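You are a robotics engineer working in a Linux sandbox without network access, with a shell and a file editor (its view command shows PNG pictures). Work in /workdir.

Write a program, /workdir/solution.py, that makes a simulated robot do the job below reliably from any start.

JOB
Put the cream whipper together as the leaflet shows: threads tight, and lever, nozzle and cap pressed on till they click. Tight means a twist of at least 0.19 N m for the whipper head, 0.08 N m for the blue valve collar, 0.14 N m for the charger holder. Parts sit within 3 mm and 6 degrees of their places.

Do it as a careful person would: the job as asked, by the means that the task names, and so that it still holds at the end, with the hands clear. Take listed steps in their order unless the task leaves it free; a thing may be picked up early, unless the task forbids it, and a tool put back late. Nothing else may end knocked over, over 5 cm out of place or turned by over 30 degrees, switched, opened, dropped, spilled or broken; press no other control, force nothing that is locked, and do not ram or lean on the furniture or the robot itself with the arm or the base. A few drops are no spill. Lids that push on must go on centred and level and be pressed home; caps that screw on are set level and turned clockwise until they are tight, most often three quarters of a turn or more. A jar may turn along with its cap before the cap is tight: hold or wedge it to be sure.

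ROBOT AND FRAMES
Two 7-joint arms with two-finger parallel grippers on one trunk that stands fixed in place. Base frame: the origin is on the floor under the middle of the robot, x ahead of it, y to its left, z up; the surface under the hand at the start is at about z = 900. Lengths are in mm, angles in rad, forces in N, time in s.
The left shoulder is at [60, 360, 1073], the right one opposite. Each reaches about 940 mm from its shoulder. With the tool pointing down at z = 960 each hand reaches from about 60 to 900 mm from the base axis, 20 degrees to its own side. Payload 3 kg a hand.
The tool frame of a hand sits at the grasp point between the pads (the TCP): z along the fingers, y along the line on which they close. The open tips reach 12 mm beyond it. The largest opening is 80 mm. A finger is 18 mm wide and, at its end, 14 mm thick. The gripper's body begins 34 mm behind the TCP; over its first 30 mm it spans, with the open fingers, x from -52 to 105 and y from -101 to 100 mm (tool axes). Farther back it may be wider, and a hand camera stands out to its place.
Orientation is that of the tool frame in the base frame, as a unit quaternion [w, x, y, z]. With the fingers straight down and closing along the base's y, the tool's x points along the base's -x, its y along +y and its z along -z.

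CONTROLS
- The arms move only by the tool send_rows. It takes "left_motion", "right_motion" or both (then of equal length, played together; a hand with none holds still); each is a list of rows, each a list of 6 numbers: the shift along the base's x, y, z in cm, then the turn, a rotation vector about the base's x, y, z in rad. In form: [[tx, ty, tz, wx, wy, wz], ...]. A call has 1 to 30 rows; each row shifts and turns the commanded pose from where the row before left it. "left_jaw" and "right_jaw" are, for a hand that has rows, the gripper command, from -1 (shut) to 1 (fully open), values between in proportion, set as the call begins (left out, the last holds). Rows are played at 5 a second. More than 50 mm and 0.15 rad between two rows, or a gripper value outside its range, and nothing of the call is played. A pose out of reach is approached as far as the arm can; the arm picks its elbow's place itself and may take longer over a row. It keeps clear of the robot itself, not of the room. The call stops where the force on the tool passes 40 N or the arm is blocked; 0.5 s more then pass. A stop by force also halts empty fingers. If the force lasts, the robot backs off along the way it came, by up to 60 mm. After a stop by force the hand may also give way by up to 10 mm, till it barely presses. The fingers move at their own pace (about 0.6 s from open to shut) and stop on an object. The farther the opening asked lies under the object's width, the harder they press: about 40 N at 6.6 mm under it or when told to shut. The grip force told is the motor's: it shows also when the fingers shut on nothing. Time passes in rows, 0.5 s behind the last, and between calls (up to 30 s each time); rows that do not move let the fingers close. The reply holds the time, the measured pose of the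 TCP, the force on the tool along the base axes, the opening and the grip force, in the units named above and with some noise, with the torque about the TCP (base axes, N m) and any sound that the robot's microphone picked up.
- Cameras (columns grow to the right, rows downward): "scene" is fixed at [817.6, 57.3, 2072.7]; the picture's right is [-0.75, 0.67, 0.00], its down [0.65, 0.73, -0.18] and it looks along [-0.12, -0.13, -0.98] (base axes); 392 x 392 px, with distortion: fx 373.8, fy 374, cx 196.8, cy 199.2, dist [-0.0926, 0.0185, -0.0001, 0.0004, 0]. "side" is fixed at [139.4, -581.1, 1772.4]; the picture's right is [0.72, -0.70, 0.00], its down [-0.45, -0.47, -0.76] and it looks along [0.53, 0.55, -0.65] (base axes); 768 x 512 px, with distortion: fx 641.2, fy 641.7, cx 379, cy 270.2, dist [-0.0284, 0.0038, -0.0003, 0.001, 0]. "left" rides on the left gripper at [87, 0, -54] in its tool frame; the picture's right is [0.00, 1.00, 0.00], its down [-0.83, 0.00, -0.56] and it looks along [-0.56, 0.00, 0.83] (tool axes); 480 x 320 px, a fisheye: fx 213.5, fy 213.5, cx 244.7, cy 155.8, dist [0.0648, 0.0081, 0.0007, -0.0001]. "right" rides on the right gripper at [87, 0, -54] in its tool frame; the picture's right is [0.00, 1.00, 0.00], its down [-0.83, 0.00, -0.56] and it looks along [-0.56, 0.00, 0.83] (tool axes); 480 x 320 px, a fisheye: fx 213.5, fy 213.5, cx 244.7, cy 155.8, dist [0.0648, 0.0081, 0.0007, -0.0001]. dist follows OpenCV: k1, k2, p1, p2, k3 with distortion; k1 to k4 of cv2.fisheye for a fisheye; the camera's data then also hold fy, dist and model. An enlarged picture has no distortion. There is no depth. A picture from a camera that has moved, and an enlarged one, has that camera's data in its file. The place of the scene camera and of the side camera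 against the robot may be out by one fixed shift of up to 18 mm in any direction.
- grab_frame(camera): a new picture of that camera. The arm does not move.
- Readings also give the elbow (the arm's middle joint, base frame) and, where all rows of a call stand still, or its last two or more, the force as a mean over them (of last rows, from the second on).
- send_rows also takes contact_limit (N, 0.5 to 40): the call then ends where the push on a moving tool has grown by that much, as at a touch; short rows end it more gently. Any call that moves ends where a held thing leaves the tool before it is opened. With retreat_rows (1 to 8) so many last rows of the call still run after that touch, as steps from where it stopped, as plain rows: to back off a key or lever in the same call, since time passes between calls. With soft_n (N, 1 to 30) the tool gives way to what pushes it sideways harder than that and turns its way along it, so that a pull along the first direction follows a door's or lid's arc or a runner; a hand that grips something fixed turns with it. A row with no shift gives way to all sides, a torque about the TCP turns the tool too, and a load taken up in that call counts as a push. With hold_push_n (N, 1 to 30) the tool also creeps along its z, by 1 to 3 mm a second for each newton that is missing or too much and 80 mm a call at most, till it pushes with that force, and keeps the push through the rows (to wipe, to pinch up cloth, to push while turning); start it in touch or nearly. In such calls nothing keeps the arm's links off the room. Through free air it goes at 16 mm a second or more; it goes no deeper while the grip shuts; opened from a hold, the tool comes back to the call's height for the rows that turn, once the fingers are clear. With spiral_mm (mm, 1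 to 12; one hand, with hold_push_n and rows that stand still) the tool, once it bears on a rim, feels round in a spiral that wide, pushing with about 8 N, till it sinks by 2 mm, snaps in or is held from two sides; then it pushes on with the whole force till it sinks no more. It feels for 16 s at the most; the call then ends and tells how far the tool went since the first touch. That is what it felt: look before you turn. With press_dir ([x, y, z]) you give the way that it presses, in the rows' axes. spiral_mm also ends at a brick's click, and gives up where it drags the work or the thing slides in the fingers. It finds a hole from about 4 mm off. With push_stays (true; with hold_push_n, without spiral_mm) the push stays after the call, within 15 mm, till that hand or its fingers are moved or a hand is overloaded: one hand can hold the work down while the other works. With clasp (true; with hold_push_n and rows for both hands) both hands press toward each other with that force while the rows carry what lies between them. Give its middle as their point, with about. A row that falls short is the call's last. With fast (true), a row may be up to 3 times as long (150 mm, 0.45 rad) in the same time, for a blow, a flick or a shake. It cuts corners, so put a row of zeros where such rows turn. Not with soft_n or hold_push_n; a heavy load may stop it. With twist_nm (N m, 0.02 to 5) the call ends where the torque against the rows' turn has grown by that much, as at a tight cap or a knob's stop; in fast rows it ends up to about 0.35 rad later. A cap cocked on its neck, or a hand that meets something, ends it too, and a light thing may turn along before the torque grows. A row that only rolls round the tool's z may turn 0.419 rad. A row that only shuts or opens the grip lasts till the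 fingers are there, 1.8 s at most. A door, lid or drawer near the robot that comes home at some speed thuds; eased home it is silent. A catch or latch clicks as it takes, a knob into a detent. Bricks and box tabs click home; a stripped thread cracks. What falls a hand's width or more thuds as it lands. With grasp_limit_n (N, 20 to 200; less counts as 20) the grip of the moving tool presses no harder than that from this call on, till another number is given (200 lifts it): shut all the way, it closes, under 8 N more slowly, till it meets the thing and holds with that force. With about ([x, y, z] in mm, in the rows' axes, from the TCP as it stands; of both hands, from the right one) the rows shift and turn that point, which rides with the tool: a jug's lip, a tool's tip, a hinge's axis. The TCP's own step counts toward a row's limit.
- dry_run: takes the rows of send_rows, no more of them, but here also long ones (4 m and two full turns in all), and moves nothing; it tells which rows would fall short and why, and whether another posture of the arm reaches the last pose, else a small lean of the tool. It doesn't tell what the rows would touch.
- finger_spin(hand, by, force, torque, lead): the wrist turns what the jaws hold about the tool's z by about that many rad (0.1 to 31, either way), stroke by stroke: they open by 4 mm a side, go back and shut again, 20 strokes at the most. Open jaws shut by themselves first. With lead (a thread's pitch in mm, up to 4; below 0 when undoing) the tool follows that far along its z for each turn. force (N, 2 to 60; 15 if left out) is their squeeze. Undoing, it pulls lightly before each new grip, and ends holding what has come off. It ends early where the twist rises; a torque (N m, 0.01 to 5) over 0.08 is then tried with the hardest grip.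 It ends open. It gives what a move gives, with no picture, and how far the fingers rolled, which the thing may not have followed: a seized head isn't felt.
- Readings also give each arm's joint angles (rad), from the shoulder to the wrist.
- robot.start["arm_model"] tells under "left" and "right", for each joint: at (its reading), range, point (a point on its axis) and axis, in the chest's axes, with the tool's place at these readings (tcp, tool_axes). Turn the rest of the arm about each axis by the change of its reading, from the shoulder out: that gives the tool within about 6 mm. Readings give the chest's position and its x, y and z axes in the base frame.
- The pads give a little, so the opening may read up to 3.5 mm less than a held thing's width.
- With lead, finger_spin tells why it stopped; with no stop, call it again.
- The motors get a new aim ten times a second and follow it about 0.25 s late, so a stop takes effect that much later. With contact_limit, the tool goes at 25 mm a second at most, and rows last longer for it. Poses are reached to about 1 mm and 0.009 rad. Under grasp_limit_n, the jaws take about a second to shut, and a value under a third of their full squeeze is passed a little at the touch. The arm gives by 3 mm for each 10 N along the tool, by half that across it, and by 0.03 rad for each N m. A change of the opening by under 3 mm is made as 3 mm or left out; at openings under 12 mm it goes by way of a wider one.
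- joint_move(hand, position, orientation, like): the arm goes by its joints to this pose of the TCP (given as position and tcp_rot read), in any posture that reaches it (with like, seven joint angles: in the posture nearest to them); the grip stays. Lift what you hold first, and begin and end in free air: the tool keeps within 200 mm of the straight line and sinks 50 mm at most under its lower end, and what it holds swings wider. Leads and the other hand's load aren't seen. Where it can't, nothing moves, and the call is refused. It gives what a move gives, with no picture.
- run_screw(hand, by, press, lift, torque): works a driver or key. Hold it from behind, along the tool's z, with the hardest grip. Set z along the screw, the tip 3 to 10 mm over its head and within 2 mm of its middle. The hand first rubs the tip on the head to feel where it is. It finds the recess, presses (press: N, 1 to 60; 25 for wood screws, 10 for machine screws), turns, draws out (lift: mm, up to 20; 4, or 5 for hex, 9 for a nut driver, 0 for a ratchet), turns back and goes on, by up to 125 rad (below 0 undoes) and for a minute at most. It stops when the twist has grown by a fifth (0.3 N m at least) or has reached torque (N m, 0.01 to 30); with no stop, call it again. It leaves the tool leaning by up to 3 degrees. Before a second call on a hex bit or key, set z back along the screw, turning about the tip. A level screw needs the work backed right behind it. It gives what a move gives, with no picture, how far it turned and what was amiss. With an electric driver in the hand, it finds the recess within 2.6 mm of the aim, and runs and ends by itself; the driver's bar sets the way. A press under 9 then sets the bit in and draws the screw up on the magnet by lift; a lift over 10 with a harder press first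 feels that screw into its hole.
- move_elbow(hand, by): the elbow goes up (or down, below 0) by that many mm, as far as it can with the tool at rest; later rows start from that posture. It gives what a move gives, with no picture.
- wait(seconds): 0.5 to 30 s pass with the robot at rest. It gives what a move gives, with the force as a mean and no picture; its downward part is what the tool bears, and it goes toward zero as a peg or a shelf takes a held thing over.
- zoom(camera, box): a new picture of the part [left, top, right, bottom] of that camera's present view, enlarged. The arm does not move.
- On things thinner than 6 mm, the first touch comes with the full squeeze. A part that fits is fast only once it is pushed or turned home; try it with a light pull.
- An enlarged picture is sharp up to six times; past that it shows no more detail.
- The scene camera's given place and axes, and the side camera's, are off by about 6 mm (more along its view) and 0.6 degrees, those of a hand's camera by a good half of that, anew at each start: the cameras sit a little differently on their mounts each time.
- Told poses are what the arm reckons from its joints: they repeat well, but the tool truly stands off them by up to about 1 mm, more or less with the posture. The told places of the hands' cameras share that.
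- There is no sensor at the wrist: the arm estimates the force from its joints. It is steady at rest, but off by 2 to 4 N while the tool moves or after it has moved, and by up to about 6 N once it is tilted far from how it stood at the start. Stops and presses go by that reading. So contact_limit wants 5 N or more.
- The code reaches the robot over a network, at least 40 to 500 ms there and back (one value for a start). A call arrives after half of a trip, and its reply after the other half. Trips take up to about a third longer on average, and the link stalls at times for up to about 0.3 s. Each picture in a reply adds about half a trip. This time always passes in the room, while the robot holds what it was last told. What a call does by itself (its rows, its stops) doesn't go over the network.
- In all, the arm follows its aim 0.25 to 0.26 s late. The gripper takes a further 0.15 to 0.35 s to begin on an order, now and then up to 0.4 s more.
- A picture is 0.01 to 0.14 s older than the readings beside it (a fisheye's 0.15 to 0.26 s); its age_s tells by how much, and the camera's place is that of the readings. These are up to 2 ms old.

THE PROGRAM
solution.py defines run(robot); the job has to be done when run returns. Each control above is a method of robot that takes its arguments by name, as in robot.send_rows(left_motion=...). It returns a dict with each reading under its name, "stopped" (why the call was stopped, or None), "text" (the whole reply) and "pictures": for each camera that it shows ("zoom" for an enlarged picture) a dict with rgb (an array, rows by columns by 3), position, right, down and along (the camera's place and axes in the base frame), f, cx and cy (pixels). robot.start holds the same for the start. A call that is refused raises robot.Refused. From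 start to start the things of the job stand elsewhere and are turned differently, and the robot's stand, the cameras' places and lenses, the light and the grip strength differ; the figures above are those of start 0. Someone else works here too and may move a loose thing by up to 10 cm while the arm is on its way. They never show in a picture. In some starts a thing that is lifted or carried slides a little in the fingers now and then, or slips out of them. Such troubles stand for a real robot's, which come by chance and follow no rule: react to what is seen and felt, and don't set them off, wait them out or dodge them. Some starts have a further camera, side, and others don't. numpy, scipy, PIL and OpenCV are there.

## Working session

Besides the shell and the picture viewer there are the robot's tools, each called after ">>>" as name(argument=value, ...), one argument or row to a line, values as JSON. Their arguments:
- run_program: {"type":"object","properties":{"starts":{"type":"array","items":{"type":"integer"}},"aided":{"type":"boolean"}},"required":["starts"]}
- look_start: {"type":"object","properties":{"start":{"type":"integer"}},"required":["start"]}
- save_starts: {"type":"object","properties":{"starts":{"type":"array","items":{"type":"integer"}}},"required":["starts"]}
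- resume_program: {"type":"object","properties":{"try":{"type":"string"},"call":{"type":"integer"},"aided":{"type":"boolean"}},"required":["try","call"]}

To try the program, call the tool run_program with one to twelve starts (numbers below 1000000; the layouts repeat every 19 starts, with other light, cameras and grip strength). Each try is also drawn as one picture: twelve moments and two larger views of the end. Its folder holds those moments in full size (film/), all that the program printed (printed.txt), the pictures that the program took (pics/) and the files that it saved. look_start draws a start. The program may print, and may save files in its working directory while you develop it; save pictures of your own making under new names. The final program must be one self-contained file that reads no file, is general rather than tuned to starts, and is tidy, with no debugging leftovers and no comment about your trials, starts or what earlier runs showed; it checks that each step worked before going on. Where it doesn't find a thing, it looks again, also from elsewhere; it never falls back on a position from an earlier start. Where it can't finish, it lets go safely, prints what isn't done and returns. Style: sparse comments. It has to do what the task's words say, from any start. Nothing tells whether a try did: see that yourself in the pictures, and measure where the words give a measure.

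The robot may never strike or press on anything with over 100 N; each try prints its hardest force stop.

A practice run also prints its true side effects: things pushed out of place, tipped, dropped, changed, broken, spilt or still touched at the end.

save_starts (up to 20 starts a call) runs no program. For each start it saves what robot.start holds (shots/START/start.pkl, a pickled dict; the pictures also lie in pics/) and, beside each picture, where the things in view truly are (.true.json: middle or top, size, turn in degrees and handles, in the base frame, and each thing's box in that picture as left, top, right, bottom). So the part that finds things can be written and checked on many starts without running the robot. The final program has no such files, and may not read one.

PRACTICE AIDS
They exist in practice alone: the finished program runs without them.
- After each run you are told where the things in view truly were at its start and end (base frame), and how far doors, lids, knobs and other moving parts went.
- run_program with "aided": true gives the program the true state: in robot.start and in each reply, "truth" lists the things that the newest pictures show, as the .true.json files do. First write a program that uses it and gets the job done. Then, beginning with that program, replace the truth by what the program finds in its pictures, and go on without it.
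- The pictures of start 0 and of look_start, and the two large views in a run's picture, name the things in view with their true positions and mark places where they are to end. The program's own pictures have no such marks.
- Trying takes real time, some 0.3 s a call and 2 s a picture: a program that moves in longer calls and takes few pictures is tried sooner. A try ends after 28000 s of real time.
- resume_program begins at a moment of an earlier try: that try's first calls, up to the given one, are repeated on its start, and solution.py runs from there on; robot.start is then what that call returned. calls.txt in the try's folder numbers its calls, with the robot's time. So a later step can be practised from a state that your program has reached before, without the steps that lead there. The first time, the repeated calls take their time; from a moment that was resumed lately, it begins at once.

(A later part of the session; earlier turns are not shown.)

```bash
cd /workdir && cat -n src/c_arm.py; cat -n src/a_geom.py
```

```text
     1	
     2	
     3	# Moving.
     4	
     5	REACH = 705
     6	SIDE_POSTURE = [0.7, 0.1, 0.1, 2.35, -2.2, 1.1, -0.55]
     7	STILL = np.zeros(6)
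     8	WRIST = (0, 0, -207)
     9	
    10	
    11	class Setback(Exception):
    12	    """Something went wrong that another attempt may put right."""
    13	
    14	
    15	class Hindrance(Setback):
    16	    """A lack of room or reach, which the other hand may not have."""
    17	
    18	
    19	def hand_boxes(opening):
    20	    """Boxes, as (low, high) in the tool frame, round the body, camera, wrist and fingers."""
    21	    boxes = [((-52, -101, -140), (40, 101, -34)), ((40, -30, -100), (105, 30, -34)),
    22	             ((-60, -60, -260), (60, 60, -140))]
    23	    for half_width, thickness, back, front in ((9, 14, -10, 12), (11, 28, -34, -10)):
    24	        for near in (opening / 2, -opening / 2 - thickness):
    25	            boxes.append(((-half_width, near, back), (half_width, near + thickness, front)))
    26	    return np.array(boxes, float)
    27	
    28	
    29	def box_points(boxes, spacing=20):
    30	    return np.vstack([block(*(np.linspace(a, b, int((b - a) / spacing) + 2) for a, b in zip(*box)))
    31	                      for box in boxes])
    32	
    33	
    34	def clearance(pose, boxes, points):
    35	    local = apply(inverse(pose), points)[:, None]
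    36	    return np.maximum(boxes[:, 0] - local, local - boxes[:, 1]).max(2).min(initial=100)
    37	
    38	
    39	def hand_yaw(pose):
    40	    return wrap(bearing(pose[:3, 1]) - 90)
    41	
    42	
    43	def lean(pose):
    44	    return 180 - tilt(pose)
    45	
    46	
    47	def pointing_down(position, yaw=0.0):
    48	    return shift(*position) @ turn(z=yaw) @ DOWN
    49	
    50	
    51	def at_height(pose, height):
    52	    return moved_to(pose, (*pose[:2, 3], height))
    53	
    54	
    55	def interpolate(poses, pace):
    56	    for start, end in zip(poses, poses[1:]):
    57	        step = step_between(start, end)
    58	        count = int(max(norm(step[:3]) / pace, norm(step[3:]) / 0.12)) + 1
    59	        yield from (stepped(start, step * (index + 1) / count) for index in range(count))
    60	
    61	
    62	class Arm:
    63	    """One arm; load names the part in its fingers, and held is that part's pose in the tool frame."""
    64	
    65	    def __init__(self, robot, name, reply):
    66	        self.robot, self.name, self.reply = robot, name, reply
    67	        self.side = 1 if name == 'left' else -1
    68	        self.shoulder = np.array([60.0, 360.0 * self.side, 1073.0])
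    69	        self.park = pointing_down((430, 400 * self.side, 1260))
    70	        self.camera = Camera(robot.start['pictures'][name])
    71	        self.load, self.held, self.clicked = None, np.eye(4), False
    72	
    73	    def reading(self, key):
    74	        return self.reply[f'{self.name}_{key}']
    75	
    76	    @property
    77	    def pose(self):
    78	        w, x, y, z = self.reading('tcp_rot')
    79	        return frame(self.reading('position'), Rotation.from_quat([x, y, z, w]).as_matrix())
    80	
    81	    @property
    82	    def foot(self):
    83	        return (self.pose @ self.held)[:3, 3]
    84	
    85	    def holds(self, name):
    86	        if name == 'gasket':
    87	            # The soft ring's push on the fingers flickers, so a low reading is taken again.
    88	            if self.reading('finger_force') <= 0.8:
    89	                self.reply.update(self.robot.wait(seconds=0.5))
    90	            return self.reading('finger_force') > 0.8
    91	        width = BOTTLE_WIDTH if name == 'bottle' else PARTS[name].width
    92	        return self.reading('finger_force') > 3 and abs(self.reading('opening') + 1 - width) < 4
    93	
    94	    def stretch(self, pose):
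    95	        """The distance from the shoulder to the wrist with the tool at this pose."""
    96	        shoulder = apply(inverse(pose), self.shoulder) - WRIST
    97	        return np.hypot(shoulder[2], norm(shoulder[:2]) - 88)
    98	
    99	    def within_reach(self, pose, reach=REACH):
   100	        while self.stretch(pose) > reach:
   101	            pose = shift(*2 * unit(self.shoulder[:2] - pose[:2, 3])) @ pose
   102	        return pose
   103	
   104	    def easy_yaw(self, position):
   105	        """The yaw at which the last joint is in the middle of its range."""
   106	        return bearing(position - self.shoulder) - 45 * self.side
   107	
   108	    def roll_of(self, pose):
   109	        return wrap(hand_yaw(pose) - self.easy_yaw(pose[:3, 3]))
   110	
   111	    def reaches(self, *poses):
   112	        return all(self.stretch(pose) <= REACH and abs(self.roll_of(pose)) < 152 - lean(pose) / 2
   113	                   for pose in poses)
   114	
   115	    def play(self, steps, jaw=None, **options):
   116	        """Sends steps (mm and rad) as rows; returns why they were stopped, if they were."""
   117	        options[f'{self.name}_motion'] = (np.array(steps) / np.repeat([10, 1], 3)).tolist()
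   118	        if jaw is not None:
   119	            options[f'{self.name}_jaw'] = min(jaw / 40 - 1, 1)
   120	        self.reply.update(self.robot.send_rows(**options))
   121	        self.clicked |= any(line.startswith('heard') and ('snap' in line or 'click' in line)
   122	                            for line in self.reply['text'].splitlines())
   123	        if self.load and not self.holds(self.load):
   124	            lost, self.load = self.load, None
   125	            raise Setback(f'the {lost} slipped out of the fingers')
   126	        return self.reply['stopped']
   127	
   128	    def go(self, *poses, pace=45, **options):
   129	        """Moves through the poses, by pace mm a row; returns whether a touch ended the move."""
   130	        reach = np.clip(max(self.stretch(self.pose), self.stretch(poses[-1])) + 1, REACH, REACH + 8)
   131	        path = [self.within_reach(pose, reach) for pose in interpolate([self.pose, *poses], pace)]
   132	        path = list(interpolate([self.pose, *path], 47))
   133	        for _ in range(len(path) // 29 + 4):
   134	            batch = path[:29]
   135	            steps = [step_between(*pair) for pair in zip([self.pose, *batch], batch)]
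   136	            stopped = self.play([*steps, STILL], **options)
   137	            if stopped and 'left the tool' in stopped:
   138	                self.play([STILL, STILL])
   139	                path = path[np.argmin([norm(step_between(self.pose, pose)) for pose in batch]):]
   140	            elif stopped and 'contact_limit' in options:
   141	                return True
   142	            elif stopped or norm(self.pose[:3, 3] - batch[-1][:3, 3]) > 15:
   143	                raise Hindrance(f'the {self.name} arm fell short ({stopped or "out of reach"})')
   144	            else:
   145	                path = path[29:]
   146	            if not path:
   147	                return False
   148	        raise Setback(f'the {self.name} arm keeps being stopped')
   149	
   150	    def over(self, pose, ceiling):
   151	        """The pose, at the height at which the hand and its load are just above the ceiling."""
   152	        points = box_points(hand_boxes(80), 300)
   153	        if self.load:
   154	            points = np.r_[points, cloud(SHAPES[self.load], self.held)]
   155	        return shift(z=ceiling - apply(pose, points)[:, 2].min()) @ pose
   156	
   157	    def raised(self, pose, ceiling):
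   158	        return at_height(pose, max(pose[2, 3], self.over(pose, ceiling)[2, 3]))
   159	
   160	    def travel(self, target, ceiling, **options):
   161	        """Goes to the target above the ceiling, rolling the way that the wrist allows."""
   162	        start, end = self.raised(self.pose, ceiling), self.raised(target, ceiling)
   163	        way = [start, end, self.within_reach(target)]
   164	        if abs(self.roll_of(start) - self.roll_of(end)) > 120:
   165	            half = (start[:3, 3] + end[:3, 3]) / 2
   166	            yaw = self.easy_yaw(half) + (self.roll_of(start) + self.roll_of(end)) / 2
   167	            way.insert(1, pointing_down(half, yaw))
   168	        self.go(*way, pace=30 if self.load else 42, **options)
   169	
   170	    def grip(self, opening, **options):
   171	        self.play([STILL], jaw=opening, **options)
   172	
   173	    def release(self, opening):
   174	        self.load = None
   175	        self.grip(opening)
   176	
   177	    def roll(self, angle, jaw, pitch=0.0, **options):
   178	        """Sets the jaws, then turns about the vertical, following a thread of the given pitch."""
   179	        count = int(abs(angle) / 23) + 1
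   180	        step = np.array([0, 0, pitch * angle / 360, 0, 0, np.radians(angle)]) / count
   181	        self.play([STILL] + [step] * count, jaw=jaw, **options)
   182	
   183	    def press(self, force, travel):
   184	        """Pushes down by stages until a click, the force or the travel is reached, then eases off."""
   185	        start, idle, pushed = self.pose[2, 3], self.reading('force')[2], 0
   186	        while (not self.clicked and pushed < 24 and start - self.pose[2, 3] < travel
   187	               and self.reading('force')[2] - idle < force):
   188	            if self.play([(0, 0, -1, 0, 0, 0)] * 2):
   189	                return
   190	            pushed += 2
   191	        self.play([(0, 0, pushed - (start - self.pose[2, 3]), 0, 0, 0)])
   192	
   193	    def change_posture(self, pose, like):
   194	        x, y, z, w = Rotation.from_matrix(pose[:3, :3]).as_quat().tolist()
   195	        self.reply.update(self.robot.joint_move(hand=self.name, position=pose[:3, 3].tolist(),
   196	                                                orientation=[w, x, y, z], like=list(like)))
   197	
   198	    def view(self, box):
   199	        picture = self.robot.zoom(camera=self.name, box=[float(edge) for edge in box])['pictures']['zoom']
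   200	        view = View(picture, self.camera, self.reading('position'))
   201	        view.screens = [Body(finger_pieces(self.reading('opening')), view.tool)]
   202	        return view
   203	
   204	    def look(self, points, margin=12):
   205	        """An enlarged picture of the points, with a margin (mm) round them."""
   206	        local = apply(inverse(self.pose @ MOUNT), points)
   207	        pixels = self.camera.pixels(local)
   208	        half = np.ptp(pixels, axis=0).max() / 2 + margin * self.camera.lens['f'] / norm(local).mean()
   209	        half = np.clip(half, 39, 130)
   210	        size = np.array(self.camera.lens['rgb'].shape[1::-1])
   211	        centre = np.clip((pixels.min(0) + pixels.max(0)) / 2, half, size - half)
   212	        return self.view([*centre - half, *centre + half])
     1	"""Puts the cream whipper together: one hand holds the bottle while the other fits the parts."""
     2	from collections import namedtuple
     3	from contextlib import suppress
     4	from dataclasses import dataclass
     5	from itertools import product
     6	
     7	import cv2
     8	import numpy as np
     9	from scipy.spatial import ConvexHull
    10	from scipy.spatial.transform import Rotation
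    11	
    12	COUNTER = 900.0
    13	BOARD = COUNTER + 64.0
    14	UP = np.array([0.0, 0.0, 1.0])
    15	
    16	
    17	# Poses are 4 x 4 matrices in mm; angles are in degrees unless they go to the robot.
    18	
    19	def frame(position=(0, 0, 0), axes=np.eye(3)):
    20	    pose = np.eye(4)
    21	    pose[:3, :3], pose[:3, 3] = axes, position
    22	    return pose
    23	
    24	
    25	def shift(x=0.0, y=0.0, z=0.0):
    26	    return frame((x, y, z))
    27	
    28	
    29	def twist(step):
    30	    return frame(step[:3], cv2.Rodrigues(np.array(step[3:], float))[0])
    31	
    32	
    33	def turn(x=0.0, y=0.0, z=0.0):
    34	    return twist(np.radians([0, 0, 0, x, y, z]))
    35	
    36	
    37	def inverse(pose):
    38	    return frame(-pose[:3, 3] @ pose[:3, :3], pose[:3, :3].T)
    39	
    40	
    41	def apply(pose, points):
    42	    return np.asarray(points) @ pose[:3, :3].T + pose[:3, 3]
    43	
    44	
    45	def moved_to(pose, position):
    46	    return frame(position, pose[:3, :3])
    47	
    48	
    49	def step_between(start, end):
    50	    spin = Rotation.from_matrix(end[:3, :3] @ start[:3, :3].T).as_rotvec()
    51	    return np.r_[end[:3, 3] - start[:3, 3], spin]
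    52	
    53	
    54	def stepped(pose, step):
    55	    return frame(pose[:3, 3] + step[:3], twist(step)[:3, :3] @ pose[:3, :3])
    56	
    57	
    58	def norm(vector):
    59	    return np.linalg.norm(vector, axis=-1)
    60	
    61	
    62	def unit(vector):
    63	    return vector / np.maximum(norm(vector), 1e-9)[..., None]
    64	
    65	
    66	def bearing(vector):
    67	    return np.degrees(np.arctan2(vector[1], vector[0]))
    68	
    69	
    70	def wrap(angle):
    71	    return (angle + 180) % 360 - 180
    72	
    73	
    74	def tilt(pose):
    75	    return np.degrees(np.arccos(np.clip(pose[2, 2], -1, 1)))
    76	
    77	
    78	def upright(pose):
    79	    return shift(*pose[:3, 3]) @ turn(z=bearing(pose[:3, 0]))
    80	
    81	
    82	DOWN = turn(y=180)
    83	LEVEL = frame(axes=[[0, 0, 1], [0, -1, 0], [1, 0, 0]])
    84	
    85	
    86	class Piece:
    87	    """A convex piece of a thing; rims are further edges on its top, as (radius, centre)."""
    88	
    89	    def __init__(self, colour, corners, rims=()):
    90	        self.colour, self.corners, self.rims = colour, np.array(corners, float), rims
    91	        self.planes = np.unique(ConvexHull(self.corners).equations.round(4), axis=0)
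    92	
    93	
    94	def circle(radius, centre, count=40):
    95	    angles = np.linspace(0, 2 * np.pi, count, endpoint=False)
    96	    return np.c_[np.cos(angles), np.sin(angles), 0 * angles] * radius + centre
    97	
    98	
    99	def lathe(colour, *profile, at=(0, 0), rims=()):
   100	    corners = np.vstack([circle(r, (*at, z)) for r, z in profile])
   101	    return Piece(colour, corners, [(r, (*at, profile[-1][1])) for r in rims])
   102	
   103	
   104	def block(xs, ys, zs):
   105	    return np.array([(x, y, z) for x in xs for y in ys for z in zs], float)
   106	
   107	
   108	BOTTLE_WIDTH = 60
   109	VALVE_BOSS, CHARGER_BOSS, PIN = (0, 15.7), (0, -15.2), (-19.7, 0)
   110	SHAPES = {
   111	    'bottle': [lathe('steel', (30.3, 0), (30.3, 107.5), (28.3, 115.5), (23.2, 122.4)),
   112	               lathe('steel', (22.1, 122.4), (22.1, 137.7), rims=(22, 18.2))],
   113	    'gasket': [lathe('red', (16.3, 0), (16.3, 8)), lathe('red', (21.5, 8), (21.5, 11))],
   114	    'head': [lathe('black', (29.2, 0), (29.2, 23.5), (25.6, 26.8)),
   115	             lathe('steel', (9.05, 26.8), (9.05, 37), at=VALVE_BOSS, rims=(6.6,)),
   116	             lathe('steel', (9.6, 26.8), (9.6, 37), at=CHARGER_BOSS, rims=(7.25,)),
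   117	             lathe('steel', (3, 26.8), (3, 35), (2.2, 36.8), at=PIN)],
   118	    'valve': [lathe('brass', (4.25, 0), (5.15, 11.5)), lathe('brass', (6, 11.5), (6, 23.5), (5, 25.6))],
   119	    'collar': [lathe('blue', (12.5, 0), (12.5, 25.5), (10.1, 27.5)),
   120	               lathe('blue', (5.6, 27.5), (5.6, 36.4), (4.5, 38.2))],
   121	    'lever': [lathe('blue', (6.55, 0), (6.55, 12.3), (5.6, 16)),
   122	              Piece('blue', np.vstack([block([x], [-y, y], [0.6, 8.2]) for x, y in
   123	                                       ((-4, 5.05), (-39.9, 7.1), (-42.3, 5.8), (-43.7, 3.4))]))],
   124	    'charger': [lathe('steel', (4.3, 0), (4.3, 11.1)),
   125	                lathe('steel', (4.3, 11.1), (7.45, 15.4), (9, 21.3), (9, 58), (7.4, 62.9), (3.1, 65.6))],
   126	    'holder': [lathe('black', (13, 0), (13.45, 65), (12.2, 70.2), (7.6, 72.3))],
   127	    'nozzle': [lathe('white', (9.6, 0), (9.6, 12), (9, 24), (5.5, 44.1))],
   128	    'cap': [lathe('red', (9.55, 0), (9.55, 12.6), (6, 16))],
   129	}
   130	CUPS = {'valve': [lathe('wood', (10, 0), (10, 8.5))], 'charger': [lathe('wood', (12, 0), (12, 11.5))]}
   131	
   132	# seat: the part's final place from the bottle's foot; rest: how far above it the part rests unfastened;
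   133	# entered: how far above it the part is past the rim; pinch: where it is gripped; width: its width there.
   134	Part = namedtuple('Part', 'seat rest entered pinch width')
   135	PARTS = {
   136	    'gasket': Part((0, 0, 130), 0, 7.5, (0, 0, 9), 43),
   137	    'head': Part((0, 0, 123), 8, 11.3, (0, 0, 15), 58.4),
   138	    'valve': Part((*VALVE_BOSS, 148), 0, 7, (0, 0, 21), 12),
   139	    'collar': Part((*VALVE_BOSS, 149.5), 4.5, 7.5, (0, 0, 20), 25),
   140	    'lever': Part((*PIN, 149.5), 0.5, 5, (-6, 0, 8), 13),
   141	    'charger': Part((*CHARGER_BOSS, 148), 0, 6, (0, 0, 46), 18),
   142	    'holder': Part((*CHARGER_BOSS, 149.5), 4.5, 7.5, (0, 0, 52), 26.6),
   143	    'nozzle': Part((*VALVE_BOSS, 177.5), 4, 7.5, (0, 0, 19), 19),
   144	    'cap': Part((*VALVE_BOSS, 213), 2, 5, (0, 0, 8), 19),
   145	}
   146	Thread = namedtuple('Thread', 'turns pitch tight')
   147	THREADS = {'head': Thread(2.5, 3, 0.19), 'collar': Thread(3, 1.5, 0.08), 'holder': Thread(3, 1.5, 0.14)}
   148	PUSH_FITS = ('lever', 'nozzle', 'cap')
   149	KEYED = ('head', 'lever')
   150	FLAT = ('gasket', 'head', 'lever')
   151	
   152	
   153	def placed(pieces, pose):
   154	    return [Piece(piece.colour, apply(pose, piece.corners), [(r, apply(pose, at)) for r, at in piece.rims])
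   155	            for piece in pieces]
   156	
   157	
   158	def cloud(pieces, pose=np.eye(4)):
   159	    """Points all over the surface of the pieces."""
   160	    lines = [np.linspace(piece.corners, np.roll(piece.corners, 40, 0), 3, endpoint=False) for piece in pieces]
   161	    return apply(pose, np.hstack(lines).reshape(-1, 3))
   162	
   163	
   164	def bounds(pieces, pose=np.eye(4)):
   165	    points = cloud(pieces, pose)
   166	    return points.min(0), points.max(0)
```

```bash
cd /workdir && cat -n src/b_vision.py
```

```text
     1	
     2	
     3	# Seeing: the outlines of the known shapes are fitted to the edges in the hand cameras' pictures.
     4	
     5	MOUNT = frame((87, 0, -54), np.transpose([[0, 1, 0], [-0.8276, 0, -0.5613], [-0.5613, 0, 0.8276]]))
     6	MOUNT_SLACK = np.array([3, 3, 6, 0.007, 0.007, 0.007])
     7	CONTRAST = {'red': (0, 1, 0.3), 'blue': (0, -0.9, 0.9), 'brass': (0, 0.3, -1), 'black': (-1, 0, 0)}
     8	WOOD = (4.8, 0.2, -0.33)
     9	AREAS = {'gasket': 1050, 'collar': 650, 'lever': 550, 'holder': 1300, 'head': 1900, 'cap': 300,
    10	         'bottle': 6300, 'valve': 160, 'nozzle': 450, 'charger': 330}
    11	FAINT, FAIR, GOOD, SURE = 0.25, 0.35, 0.45, 0.55
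    12	Match = namedtuple('Match', 'points normals edges scale quality')
    13	
    14	
    15	def tones(rgb):
    16	    """Brightness, red over green and blue over green, all as logarithms."""
    17	    logs = np.log(cv2.GaussianBlur(rgb.astype(np.float32), (0, 0), 0.8) + 8)
    18	    return np.dstack([logs.mean(2), logs[..., 0] - logs[..., 1], logs[..., 2] - logs[..., 1]])
    19	
    20	
    21	def sample(image, pixels):
    22	    pixels = np.ascontiguousarray(pixels, np.float32)
    23	    return cv2.remap(image, pixels, None, cv2.INTER_LINEAR, borderMode=cv2.BORDER_REPLICATE)
    24	
    25	
    26	def camera_axes(picture):
    27	    return np.c_[picture['right'], picture['down'], picture['along']]
    28	
    29	
    30	class Camera:
    31	    """A hand camera; the error of its mount is learnt from several views of one thing."""
    32	
    33	    def __init__(self, picture):
    34	        self.lens = picture
    35	        self.error = np.zeros(6)
    36	        self.weight = np.diag(MOUNT_SLACK ** -2)
    37	        self.calibrated = False
    38	
    39	    def pixels(self, points):
    40	        angle = np.arctan2(norm(points[..., :2]), points[..., 2])
    41	        radius = angle * np.polyval([*self.lens['dist'][::-1], 1], angle ** 2) * self.lens['f']
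    42	        return unit(points[..., :2]) * radius[..., None] + (self.lens['cx'], self.lens['cy'])
    43	
    44	
    45	@dataclass
    46	class Body:
    47	    """A shape at a pose; slack is how far it may be off along and about the given axes."""
    48	    pieces: list
    49	    pose: np.ndarray
    50	    slack: tuple = (3, 3, 0, 0, 0, 0)
    51	    axes: np.ndarray = None
    52	    quality: float = 0.0
    53	
    54	    def __post_init__(self):
    55	        if self.axes is None:
    56	            self.axes = shift(*self.pose[:3, 3])
    57	        self.sigma = np.maximum(self.slack, 0.01) * np.repeat([1, np.pi / 180], 3)
    58	        self.guess, self.offset = self.pose, np.zeros(6)
    59	
    60	    def displace(self, offset):
    61	        self.offset = offset
    62	        self.pose = self.axes @ twist(offset) @ inverse(self.axes) @ self.guess
    63	
    64	
    65	def blocked(eye, points, piece, pose):
    66	    """Which of the points have the piece between them and the eye."""
    67	    back = inverse(pose)
    68	    eye = apply(back, eye)
    69	    rate = (apply(back, points) - eye) @ piece.planes[:, :3].T + 1e-12
    70	    crossing = -(piece.planes[:, :3] @ eye + piece.planes[:, 3]) / rate
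    71	    return np.where(rate < 0, crossing, 0).max(1) < np.where(rate > 0, crossing, 1).min(1).clip(max=1)
    72	
    73	
    74	def spread_along(loop, pixels, spacing):
    75	    """Evenly spaced points on a closed line, with its outward normals in the picture."""
    76	    sides = np.roll(pixels, -1, 0) - pixels
    77	    ends = np.r_[0, np.cumsum(norm(sides))]
    78	    marks = np.arange(0, ends[-1] - 1e-3, max(spacing, ends[-1] / 400))
    79	    side = np.searchsorted(ends, marks, 'right') - 1
    80	    share = (marks - ends[side]) / norm(sides)[side]
    81	    normals = unit(sides[side][:, ::-1] * (1, -1))
    82	    normals *= np.sign(np.sum(normals * (pixels[side] - pixels.mean(0))))
    83	    return loop[side] + (np.roll(loop, -1, 0) - loop)[side] * share[:, None], normals
    84	
    85	
    86	class View:
    87	    """An enlarged picture; screens are bodies that may hide what is looked for."""
    88	
    89	    def __init__(self, picture, camera, tcp):
    90	        self.camera, self.f = camera, picture['f']
    91	        self.centre = np.array([picture['cx'], picture['cy']])
    92	        self.tones = tones(picture['rgb'])
    93	        self.size = np.array(self.tones.shape[1::-1])
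    94	        self.tool = frame(tcp, camera_axes(picture) @ MOUNT[:3, :3].T)
    95	        self.screens = []
    96	
    97	    @property
    98	    def pose(self):
    99	        return self.tool @ MOUNT @ twist(self.camera.error)
   100	
   101	    def pixels(self, points):
   102	        local = apply(inverse(self.pose), points)
   103	        return local[..., :2] / np.maximum(local[..., 2:], 5) * self.f + self.centre
   104	
   105	    def point(self, pixel, height):
   106	        ray = (pixel - self.centre) / self.f @ self.pose[:3, :2].T + self.pose[:3, 2]
   107	        return self.pose[:3, 3] + ray * (height - self.pose[2, 3]) / np.minimum(ray[..., 2:], -1e-3)
   108	
   109	    def scale(self, point):
   110	        return self.f / max(apply(inverse(self.pose), point)[2], 30)
   111	
   112	    def covered_by(self, bodies):
   113	        """A mask of the pixels on or next to the bodies and screens."""
   114	        mask = np.zeros(self.tones.shape[:2], np.uint8)
   115	        for body in (*bodies, *self.screens):
   116	            for piece in body.pieces:
   117	                pixels = self.pixels(apply(body.pose, piece.corners)).clip(-5000, 5000)
   118	                cv2.fillConvexPoly(mask, cv2.convexHull(pixels.astype(np.int32)), 1)
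   119	        return cv2.dilate(mask, np.ones((9, 9))) > 0
   120	
   121	    def outline(self, body, others=()):
   122	        """The body's visible outline: points, normals in the picture and expected contrasts."""
   123	        eye, found = self.pose[:3, 3], []
   124	        for piece in body.pieces:
   125	            corners = apply(body.pose, piece.corners)
   126	            hull = cv2.convexHull(self.pixels(corners).astype(np.float32), returnPoints=False)
   127	            loops = [corners[hull.ravel()]]
   128	            if apply(inverse(body.pose), eye)[2] > piece.corners[:, 2].max() + 20:
   129	                loops += [apply(body.pose, circle(*rim)) for rim in piece.rims]
   130	            for loop in loops:
   131	                spacing = np.clip(self.scale(loop.mean(0)), 2, 5)
   132	                points, normals = spread_along(loop, self.pixels(loop), spacing)
   133	                pixels = self.pixels(points)
   134	                keep = ((pixels > 6) & (pixels < self.size - 7)).all(1)
   135	                beside = points + 0.4 * normals @ self.pose[:3, :2].T
   136	                for owner in (body, *others, *self.screens):
   137	                    for screen in owner.pieces:
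   138	                        if screen is not piece:
   139	                            alike = screen.colour == piece.colour and piece.colour in CONTRAST
   140	                            ends = beside + unit(beside - eye) * (200 if alike else -1)
   141	                            keep &= ~blocked(eye, ends, screen, owner.pose)
   142	                contrast = np.tile(CONTRAST.get(piece.colour, (0, 0, 0)), (len(points), 1))
   143	                found.append(np.c_[points, normals, contrast][keep])
   144	        return np.split(np.vstack(found), [3, 5], axis=1)
   145	
   146	
   147	def edge_strength(image, pixels, normals, contrast, reach):
   148	    change = sample(image, pixels - reach * normals) - sample(image, pixels + reach * normals)
   149	    plain = np.sqrt(change ** 2 @ np.float32([1, 4, 4]))
   150	    return np.maximum(np.einsum('ijk,jk->ij', change, contrast), plain * np.where(contrast.any(1), 0.3, 1))
   151	
   152	
   153	def quarters(normals):
   154	    return np.round(bearing(normals.T) / 90).astype(int) % 4
   155	
   156	
   157	def fair_shares(normals):
   158	    """Weights that give the top, bottom and sides of an outline a like say."""
   159	    quarter = quarters(normals)
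   160	    shares = 1 / (np.bincount(quarter)[quarter] + 0.04 * len(normals))
   161	    return shares / shares.sum()
   162	
   163	
   164	def align(view, body, others=()):
   165	    """Searches the body's slack for the pose at which its outline stands out best."""
   166	    points, normals, contrast = view.outline(body, others)
   167	    if len(points) < 12:
   168	        return
   169	    chosen = np.searchsorted(np.cumsum(fair_shares(normals)), np.linspace(0, 0.999, 100))
   170	    points, normals, contrast = points[chosen], normals[chosen], contrast[chosen]
   171	    scale = view.scale(points.mean(0))
   172	    local = apply(inverse(body.axes), points)
   173	    dice = np.random.default_rng(0)
   174	    best = np.zeros((1, 6))
   175	    for count, width, reach in ((1200, 1.3, 1.6), (700, 0.3, 0.9), (400, 0.08, 0.5)):
   176	        trials = np.vstack([best, best[np.arange(count) % len(best)] + dice.normal(0, width, (count, 6))])
   177	        offsets = trials * body.sigma
   178	        moved = local @ Rotation.from_rotvec(-offsets[:, 3:]).as_matrix() + offsets[:, None, :3]
   179	        image = cv2.GaussianBlur(view.tones, (0, 0), 0.5 * reach * scale)
   180	        pixels = view.pixels(apply(body.axes, moved))
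   181	        strength = edge_strength(image, pixels, normals, contrast, max(1, reach * scale))
   182	        score = np.tanh(strength / 0.6).mean(1) - 0.002 * (trials ** 2) @ (np.array(body.slack) > 0)
   183	        best = trials[np.argsort(-score)[:12]]
   184	    body.displace(best[0] * body.sigma)
   185	
   186	
   187	def match_edges(view, body, others, reach):
   188	    """Pairs outline points, in the body's frame, with the strongest edge within reach (mm)."""
   189	    points, normals, contrast = view.outline(body, others)
   190	    if len(points) < 12:
   191	        return Match(points[:0], normals[:0], normals[:0], 1.0, 0.0)
   192	    scale = max(view.scale(points.mean(0)), 4)
   193	    steps = np.linspace(-reach, reach, 33)
   194	    pixels = view.pixels(points) + scale * steps[:, None, None] * normals
   195	    strength = edge_strength(view.tones, pixels, normals, contrast, 1.2)
   196	    peak = strength.argmax(0)
   197	    good = (abs(steps[peak]) < reach) & (strength.max(0) > 0.07)
   198	    edges = pixels[peak, np.arange(len(peak))]
   199	    return Match(apply(inverse(body.pose), points[good]), normals[good], edges[good], scale,
   200	                 fair_shares(normals) @ (good & (abs(steps[peak]) < 0.3)))
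   201	
   202	
   203	def fit(views, body, others=()):
   204	    """Refines the body's pose by least squares; several views refine the camera's mount too."""
   205	    camera, calibrate = views[0].camera, len(views) > 1
   206	    before = camera.error
   207	    prior = np.zeros((12, 12))
   208	    prior[:6, :6] = np.diag(body.sigma ** -2)
   209	    prior[6:, 6:] = camera.weight * (1 if calibrate else 1e9)
   210	    if calibrate:
   211	        starts = [fit_loosely(view, body, 1 if camera.calibrated else 5, others) for view in views]
   212	    else:
   213	        align(views[0], body, others)
   214	        starts = [body]
   215	    matches = [match_edges(view, start, others, 0.9) for view, start in zip(views, starts)]
   216	    for tolerances, reach in (((20, 1, 0.3), 0.8), ((0.2, 0.2), 0.5), ((0.15, 0.15), 1.0)):
   217	        for tolerance in tolerances:
   218	            system, pull = prior.copy(), prior @ np.r_[body.offset, camera.error - before]
   219	            for view, match in zip(views, matches):
   220	                slopes, misses = linearise(view, body, match)
   221	                weights = 3 / (1 + (misses / tolerance) ** 2)
   222	                system += slopes.T @ (slopes * weights[:, None])
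   223	                pull += slopes.T @ (misses * weights)
   224	            change = np.linalg.solve(system, pull)
   225	            body.displace(body.offset - change[:6])
   226	            camera.error = camera.error - change[6:]
   227	        matches = [match_edges(view, body, others, reach) for view in views]
   228	    body.quality = min(match.quality for match in matches)
   229	    if calibrate and body.quality > GOOD:
   230	        camera.weight = np.linalg.inv(np.linalg.inv(system)[6:, 6:] + np.diag(MOUNT_SLACK / 12) ** 2)
   231	        camera.calibrated = True
   232	    else:
   233	        camera.error = before
   234	    return body
   235	
   236	
   237	def fit_loosely(view, body, height_slack, others):
   238	    """Fits in two rounds, with the height left free to take up the error of the camera's place."""
   239	    slack = np.maximum(body.slack, (0, 0, height_slack, 0, 0, 0))
   240	    first = fit([view], Body(body.pieces, body.pose, slack), others)
   241	    if first.quality < 0.2:
   242	        return first
   243	    return best_of([first, fit([view], Body(body.pieces, first.pose, slack / 2), others)])
   244	
   245	
   246	def linearise(view, body, match):
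   247	    """The edges' misses (mm) and their slopes against the body's offset and the camera's error."""
   248	    world = apply(body.pose, match.points)
   249	    local = apply(inverse(view.pose), world)
   250	    misses = ((view.pixels(world) - match.edges) * match.normals).sum(1) / match.scale
   251	    depth = -(match.normals * local[:, :2]).sum(1) / local[:, 2]
   252	    slope = np.c_[match.normals, depth] * view.f / local[:, 2:] / match.scale
   253	    push = slope @ view.pose[:3, :3].T @ body.axes[:3, :3]
   254	    lever = apply(inverse(body.axes), world) - body.offset[:3]
   255	    return np.c_[push, np.cross(lever, push), -slope, -np.cross(local, slope)], misses
   256	
   257	
   258	def finger_pieces(opening):
   259	    """The two fingers in the tool frame, a little larger than they are."""
   260	    pieces = []
   261	    for side in (-1, 1):
   262	        pad, knuckle = (side * (opening / 2 + np.array(ys)) for ys in ((-0.3, 15), (12, 30)))
   263	        pieces.append(Piece('finger', block((-10, 10), pad, (-10, 13))))
   264	        pieces.append(Piece('finger', np.r_[block((-11, 11), pad + (side * 8, 0), [0]),
   265	                                            block((-12, 12), knuckle, [-34])]))
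   266	    return pieces
   267	
   268	
   269	def best_of(bodies):
   270	    return max(bodies, key=lambda body: body.quality)
   271	
   272	
   273	def best_turn(views, name, pieces, pose, slack, others=()):
   274	    """The body, turned about its axis as the named part may be, that suits the views best."""
   275	    bodies = []
   276	    for spin, angles in resting_poses(name, False):
   277	        fits = [fit(views[:1], Body(pieces, pose @ spin, (*slack, angles[2])), others)]
   278	        fits += [fit([view], Body(pieces, fits[0].pose, (*slack, angles[2] / 8)), others) for view in views[1:]]
   279	        bodies.append(Body(pieces, best_of(fits).pose, fits[-1].slack,
   280	                           quality=np.mean([body.quality for body in fits])))
   281	    return best_of(bodies)
   282	
   283	
   284	def resting_poses(name, overturned):
   285	    """The ways in which a part may stand, or lie, as (orientation, slack of its three angles)."""
   286	    around = [turn(z=yaw) for yaw in range(0, 360, 45)]
   287	    if not overturned:
   288	        return [(pose, (0, 0, 15)) for pose in around] if name in KEYED else [(np.eye(4), (0, 0, 0))]
   289	    rolls = {'lever': (90, 180, 270), 'valve': (90, 30), 'charger': (90, 30), 'nozzle': (92,)}.get(name, (90,))
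   290	    poses = [pose @ turn(x=roll) for roll in rolls for pose in around]
   291	    poses += [turn(x=180)] * (name in ('gasket', 'head', 'cap'))
   292	    return [(pose, (15, 15, 15) if tilt(pose) < 45 else (0.3, 0.3, 15)) for pose in poses]
   293	
   294	
   295	def hollow_agrees(view, cap):
   296	    """Whether the cap's nearer end is dark in its middle just if that is its open end."""
   297	    facing = unit(apply(inverse(cap.pose), view.pose[:3, 3]))[2]
   298	    rings = [circle(radius, (0, 0, 13.5 * (facing > 0))) for radius in (2, 8)]
   299	    middle, rim = np.median(sample(view.tones, view.pixels(apply(cap.pose, rings)))[..., 0], axis=1)
   300	    return abs(facing) < 0.5 or (rim - middle > 0.2) == (facing < 0)
   301	
   302	
   303	def credit(view, name, body, others):
   304	    """How far a fit can be believed: it has to be in full view and to rest as the part can."""
   305	    propped = any(norm(other.pose[:3, 3] - body.pose[:3, 3]) < 12 for other in others)
   306	    if 5 < tilt(body.pose) < 85 and not propped or name == 'cap' and not hollow_agrees(view, body):
   307	        return 0.0
   308	    return np.mean(np.bincount(quarters(view.outline(body, others)[1]), minlength=4) > 3)
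   309	
   310	
   311	def recognise(view, name, point, overturned, board, others):
   312	    """The best fit of a part that shows in front of this point of the surface on which it rests."""
   313	    def settled(pose, angles):
   314	        cup = [Body(CUPS[name], pose)] if name in CUPS and not overturned else []
   315	        body = fit_loosely(view, Body(SHAPES[name], pose, (7, 7, 0, *angles)), 3, others + cup)
   316	        lowest = min(cloud(body.pieces, body.pose), key=lambda corner: corner[2])
   317	        landed = shift(*view.point(view.pixels(lowest), point[2]) - lowest) @ body.pose
   318	        quality = body.quality * credit(view, name, body, others)
   319	        return Body(body.pieces, landed, (5, 5, 0.3 * overturned, *angles), quality=quality)
   320	
   321	    def guess(pose):
   322	        low, high = bounds(SHAPES[name], pose)
   323	        mirrors_wood = name in ('bottle', 'charger') and not overturned
   324	        seen = low + (high - low) * (0.5, 0.5, 0.8 if mirrors_wood else 0.55)
   325	        return moved_to(pose, view.point(view.pixels(point), point[2] + seen[2] - low[2]) - seen)
   326	
   327	    best = best_of([settled(guess(pose), angles) for pose, angles in resting_poses(name, overturned)])
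   328	    if abs(tilt(best.pose) - 90) < 5 and best.quality > FAINT:
   329	        middle = np.mean(bounds(best.pieces, best.pose), axis=0)
   330	        end_for_end = shift(*middle) @ turn(z=180) @ shift(*-middle) @ best.pose
   331	        best = best_of([best, settled(end_for_end, (0.3, 0.3, 8))])
   332	        if name == 'charger':
   333	            best.quality = (best.quality + colour_fill(view, name, best, board)) / 2
   334	    return best
   335	
   336	
   337	def colour_mask(view, name, board):
   338	    """The pixels that have the part's colour, judged against the board's wood."""
   339	    on_board = board.mask(view)
   340	    light, red, blue = np.moveaxis(cv2.GaussianBlur(view.tones, (0, 0), 0.8), 2, 0)
   341	    wood = np.median(view.tones[on_board & (red - blue > 0.25)], axis=0) if on_board.any() else WOOD
   342	    grey = (red - blue < wood[1] - wood[2] - 0.22) & (red - blue > -0.35)
   343	    black = (light < wood[0] - 0.7) & (red - blue < wood[1] - wood[2] - 0.1) & (red - blue > -0.35)
   344	    return {'red': red - wood[1] > 0.45,
   345	            'blue': red - blue < -0.35,
   346	            'brass': (blue < wood[2] - 0.3) & (red - wood[1] < 0.4),
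   347	            'black': black,
   348	            'white': grey & ~black,
   349	            'steel': grey & (on_board | ~black)}[SHAPES[name][0].colour]
   350	
   351	
   352	def colour_fill(view, name, body, board):
   353	    """How well the part's colour fills the body's outline and stays within it."""
   354	    points, normals, _ = view.outline(body)
   355	    pixels, reach = view.pixels(points), 3 * view.scale(body.pose[:3, 3]) * normals
   356	    inside, outside = sample(np.float32(colour_mask(view, name, board)), [pixels - reach, pixels + reach])
   357	    return np.mean(inside - outside)
   358	
   359	
   360	def patches(view, name, board, floor, known):
   361	    """Pixels at the middles of patches that have the part's colour and about its size."""
   362	    mask = colour_mask(view, name, board) & (board.mask(view) == (floor == BOARD)) & ~view.covered_by(known)
   363	    count, _, stats, middles = cv2.connectedComponentsWithStats(mask.astype(np.uint8))
   364	    found = []
   365	    for index in range(1, count):
   366	        area = stats[index, cv2.CC_STAT_AREA] / view.scale(view.point(middles[index], floor + 20)) ** 2
   367	        found.append((abs(np.log(area / AREAS[name])), index))
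   368	    return [middles[index] for misfit, index in sorted(found)[:6] if misfit < 1.3]
   369	
   370	
   371	class Board:
   372	    """The wooden board, as the largest wood-coloured rectangle in the hand cameras' pictures."""
   373	
   374	    def __init__(self, pictures):
   375	        xs, ys = np.mgrid[200:1200:4, -900:900:4]
   376	        ground = np.dstack([xs, ys, 0 * xs + BOARD])
   377	        wood = np.zeros(xs.shape, bool)
   378	        for picture in pictures:
   379	            local = (ground - picture['position']) @ camera_axes(picture)
   380	            pixels = Camera(picture).pixels(local)
   381	            light, red, blue = np.moveaxis(sample(tones(picture['rgb']), pixels), 2, 0)
   382	            inside = ((pixels > 0) & (pixels < picture['rgb'].shape[1::-1])).all(2)
   383	            wood |= inside & (light > 4.3) & (red - blue > 0.3) & (red < 0.45) & (blue < -0.17)
   384	        wood = cv2.morphologyEx(wood.astype(np.uint8), cv2.MORPH_OPEN, np.ones((9, 9)))
   385	        blobs = cv2.findContours(wood, cv2.RETR_EXTERNAL, cv2.CHAIN_APPROX_NONE)[0]
   386	        rim = max(blobs, key=cv2.contourArea, default=np.zeros((1, 1, 2), int))[:, 0]
   387	        centre, size, angle = cv2.minAreaRect(ground[rim[:, 1], rim[:, 0], :2].astype(np.float32))
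   388	        if abs(wrap(2 * angle)) > 90:
   389	            size, angle = size[::-1], angle - 90
   390	        self.pose = shift(*centre, BOARD) @ turn(z=wrap(2 * angle) / 2)
   391	        self.half = np.array(size) / 2
   392	
   393	    def margin(self, points):
   394	        """How far inside the board's edge the points lie, seen from above."""
   395	        return (self.half - abs(apply(inverse(self.pose), points)[..., :2])).min(-1)
   396	
   397	    def mask(self, view):
   398	        rows, columns = np.mgrid[:view.size[1], :view.size[0]]
   399	        return self.margin(view.point(np.dstack([columns, rows]), BOARD)) > 5
   400	
   401	    def floor(self, points):
   402	        return np.where(self.margin(points) > -10, BOARD, COUNTER)
   403	
   404	
   405	def pose_in_hand(view, name, held, others=()):
   406	    """Where a held part is in the tool frame: as it was, unless a slid pose fits clearly better."""
   407	    def tried(change, slack):
   408	        return fit([view], Body(SHAPES[name], view.tool @ change @ held, slack, view.tool), others)
   409	
   410	    def distance(body):
   411	        return norm(cloud(SHAPES[name], body.pose) - cloud(SHAPES[name], view.tool @ held)).max()
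   412	
   413	    fits = [tried(np.eye(4), (0.7, 0.5, 0.7, 0.2, 0.3, 0.5))]
   414	    fits += [tried(turn(y=slant) @ shift(z=drop), (0.7, 0.5, 3, 0.2, 2.5, 1))
   415	             for drop in (1, 7, 14, 21) for slant in (-15, -7, 0, 7, 15)]
   416	    same = max([body.quality for body in fits if distance(body) < 2.5], default=0)
   417	    best = best_of(fits)
   418	    if best.quality > max(same + 0.14, 0.5):
   419	        return inverse(view.tool) @ best.pose, best.quality
   420	    return held, same
```

```bash
cd /workdir && cat hook.py; cat sum.sh; cat ed.py
```

```text
# ---------------- dev hook
import pickle, sys, traceback, time
np.set_printoptions(precision=1, suppress=True, linewidth=200)
LOG = open('log.txt', 'w'); PICS = []; S = dict(truth=None, clock=0, job=None)
def say(*a): print('%6.1f' % S['clock'], *a, file=LOG, flush=True)
_print = print
def print(*a, **k):
    _print(*a, **k)
    if 'file' not in k: say('PRINT', *a)
def T(n):
    return next((t for t in S['truth'] or [] if t['name'].endswith(n)), None)
def err(n, pose):
    t = T(n)
    if t is None: return 'at %s y%.0f t%.0f' % (pose[:3, 3], bearing(pose[:3, 0]), tilt(pose))
    lo, hi = bounds(SHAPES[n], pose); c = apply(pose, np.mean(bounds(SHAPES[n]), 0))
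    s = 'err %s' % np.r_[c[:2] - t['centre'][:2], lo[2] - t['foot_top_z'][0]]
    if n in KEYED: s += ' dyaw %.1f' % wrap(bearing(pose[:3, 0]) - t['yaw'] - 90)
    if t['tilt'] > 1 or tilt(pose) > 1.5: s += ' tilt %.0f/true %.0f' % (tilt(pose), t['tilt'])
    return s
def tru(n):
    t = T(n)
    return '' if t is None else '| %s %d,%d,%d y%d t%d' % (n, *t['centre'][:2], t['foot_top_z'][0], t['yaw'] + 90, t['tilt'])
class Proxy:
    def __init__(s, r): s.r = r; s.start = r.start; s.Refused = r.Refused; S['truth'] = r.start.get('truth')
    def __getattr__(s, k):
        def call(**a):
            r = getattr(s.r, k)(**a); S['clock'] = r.get('clock', S['clock'])
            if r.get('truth'): S['truth'] = list({t['name']: t for t in (S['truth'] or []) + r['truth']}.values())
            st = [f.name for f in traceback.extract_stack() if f.name in vars(Job) or f.name in vars(Arm)]
            if k == 'zoom':
                arm = S['job'].arms[a['camera'] == 'right']; p = dict(r['pictures']['zoom']); p['rgb'] = cv2.imencode('.png', p['rgb'])[1]
                w = S['job'].whipper
                PICS.append(dict(tag=st, n=cur(), hand=arm.name, pic=p, p=arm.reading('position'), o=arm.reading('opening'), box=a['box'], truth=S['truth'], clock=S['clock'],
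                                 error=arm.camera.error, weight=arm.camera.weight, held=arm.held, whipper=w and w.pose, done=list(S['job'].done), loose={n: b.pose for n, b in S['job'].loose.items()}))
            elif k == 'send_rows':
                h = 'left' if 'left_motion' in a else 'right'
                ex = [l[:190] for l in r['text'].split('\n') if not l.startswith(('clock', 'left_', 'right_', 'chest', 'head pan', 'left joints', 'right joints', 'stops so far')) and 'as much as was asked' not in l]
                if ex or 'press' in st or (r['stopped'] and 'probe' not in st):
                    say('   ', '/'.join(st[-3:-1]), np.array(r[h + '_position']), 'F', np.array(r[h + '_force']), 'o', r[h + '_opening'], r[h + '_finger_force'], tru(cur()), *ex)
            return r
        return call
def cur(): return next((n for n in PARTS if n not in S['job'].done), 'cap')
def after(cls, name, f):
    g = getattr(cls, name)
    def wrapped(s, *a, **k):
        r = g(s, *a, **k); f(s, r, *a, **k); return r
    setattr(cls, name, wrapped)
def werr(j): return err('head', j.seat('head')) if 'head' in j.done else err('bottle', j.whipper.pose)
after(Job, '__init__', lambda j, r, *a: S.update(job=j))
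SEEN = {}
def _scan(j, r, arm, spot, names, *a, **k):
    say('scan', arm.name, np.array(spot[:2]))
    for n, b in j.loose.items():
        if SEEN.get(n) is not b: SEEN[n] = b; say('  found', n, 'q%.2f' % b.quality, err(n, b.pose))
after(Job, 'scan', _scan)
after(Job, 'inspect', lambda j, r, arm, *a: say('inspect', arm.name, 'q%.2f' % j.whipper.quality, werr(j), 'cam', arm.camera.error * np.repeat([1, 57.3], 3)))
after(Job, 'read_head', lambda j, r: say('read_head q%.2f' % j.whipper.quality, werr(j), tru('head')))
after(Job, 'on_seat', lambda j, r, n, v: say('on_seat', n, 'q%.2f' % r.quality, err(n, r.pose)))
after(Job, 'plan_pick', lambda j, r, n: say('PLAN', n, j.worker.name, 'yaw %.0f lean %.0f' % (hand_yaw(r), lean(r)), 'bottle', j.whipper.pose[:2, 3], tru('bottle')))
after(Job, 'close_on', lambda j, r, n, p, t: (0, say('gripped', n, 'q%.2f' % S['q'], 'skew %.0f' % lean(j.worker.held), err(n, j.worker.pose @ j.worker.held), 'o', j.worker.reading('opening'), j.worker.reading('finger_force'))))
after(Job, 'bring', lambda j, r, n: say('hover', n, 'yaw %.0f lean %.0f' % (hand_yaw(r), lean(r)), 'q%.2f' % S['q'], 'whipper', werr(j), 'held q%.2f' % S['hq'], j.worker.held[:3, 3], err(n, j.worker.pose @ j.worker.held)))
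after(Job, 'lower', lambda j, r, n, home: say('lower', n, r, 'off', j.worker.pose[:3, 3] - home[:3, 3], tru(n)))
after(Job, 'probe', lambda j, r, n: say('probe', n, '%.1f' % r, tru(n), tru('bottle')))
after(Job, 'slide_free', lambda j, r, n: say('slide_free', j.worker.pose[:3, 3], 'yaw %.0f' % hand_yaw(j.worker.pose), j.worker.reading('opening'), tru(n), tru('bottle')))
after(Job, 'renew_hold', lambda j, r: r and say('RENEWED', j.holder.pose[:3, 3], tru('bottle')))
_grip = Arm.grip
def grip(s, *a, **k):
    t = s.reading('ft_torque')[2]; f = s.reading('finger_force'); _grip(s, *a, **k)
    if sys._getframe(1).f_code.co_name in ('screw', 'tighten'): say('   twist %.2f F %.0f' % (t - s.reading('ft_torque')[2], f), tru(cur()), tru('bottle'))
Arm.grip = grip
_put = Job.set_down
def set_down(j, n, p): say('trouble', j.worker.pose[:3, 3], tru(n)); _put(j, n, p); say('cleared', tru(n))
Job.set_down = set_down
_hold = Job.take_hold
def take_hold(j):
    t = S['clock']; arm = j.arms[j.worker is j.arms[0]]
    try: _hold(j)
    finally:
        if S['clock'] > t: say('hold', arm.name, 'q%.2f' % S['q'], arm.pose[:3, 3], tru('bottle'))
Job.take_hold = take_hold
_fit, _pih = fit, pose_in_hand
def fit(*a, **k): b = _fit(*a, **k); S['q'] = b.quality; return b
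def pose_in_hand(v, n, held, *a):
    r = _pih(v, n, held, *a); S['hq'] = r[1]
    if r[0] is not held: say('   SLID', held[:3, 3], '->', r[0][:3, 3], 'q%.2f' % r[1], err(n, v.tool @ r[0]))
    return r
_assemble = Job.assemble
def assemble(j):
    try: _assemble(j)
    except Setback: raise
    except Exception: say(traceback.format_exc()); raise
Job.assemble = assemble
_run = run
def run(robot):
    try: _run(Proxy(robot))
    except BaseException: say(traceback.format_exc()); _print(traceback.format_exc()[-300:])
    say('END', *[tru(n) for n in SHAPES]); pickle.dump(PICS, open('log.pkl', 'wb'))
#!/bin/bash
# summary of hook logs: ./sum.sh 013
for f in runs/$1_*/log.txt; do echo -n "${f:14:-8}: "; awk '/ lower [a-z]* (True|False)/{s=$0; sub(/.*off \[ */,"",s); sub(/\].*/,"",s); split(s,a," +"); printf "%s%s %s; ", substr($3,1,3), ($4=="True"?"":"!"), a[3]} /heard: snap/{s=$0; sub(/.*F \[ */,"",s); sub(/\].*/,"",s); split(s,a," +"); printf "(snap %s) ", a[3]} /went since/{printf "(spiral) "} /SLID/{printf "(SLID) "} /passed its limit/{printf "(FORCE) "} /out of reach/{printf "(REACH) "}' $f; echo; done
def sub(f,a,b,n=1):
    f={'g':'src/a_geom.py','v':'src/b_vision.py','a':'src/c_arm.py','j':'src/d_job.py','h':'hook.py','m':'mock.py'}.get(f,f); f='/workdir/'+f
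    s=open(f).read(); assert s.count(a)>=1,(f,a); assert n==0 or s.count(a)==1,('many',a); open(f,'w').write(s.replace(a,b))
```

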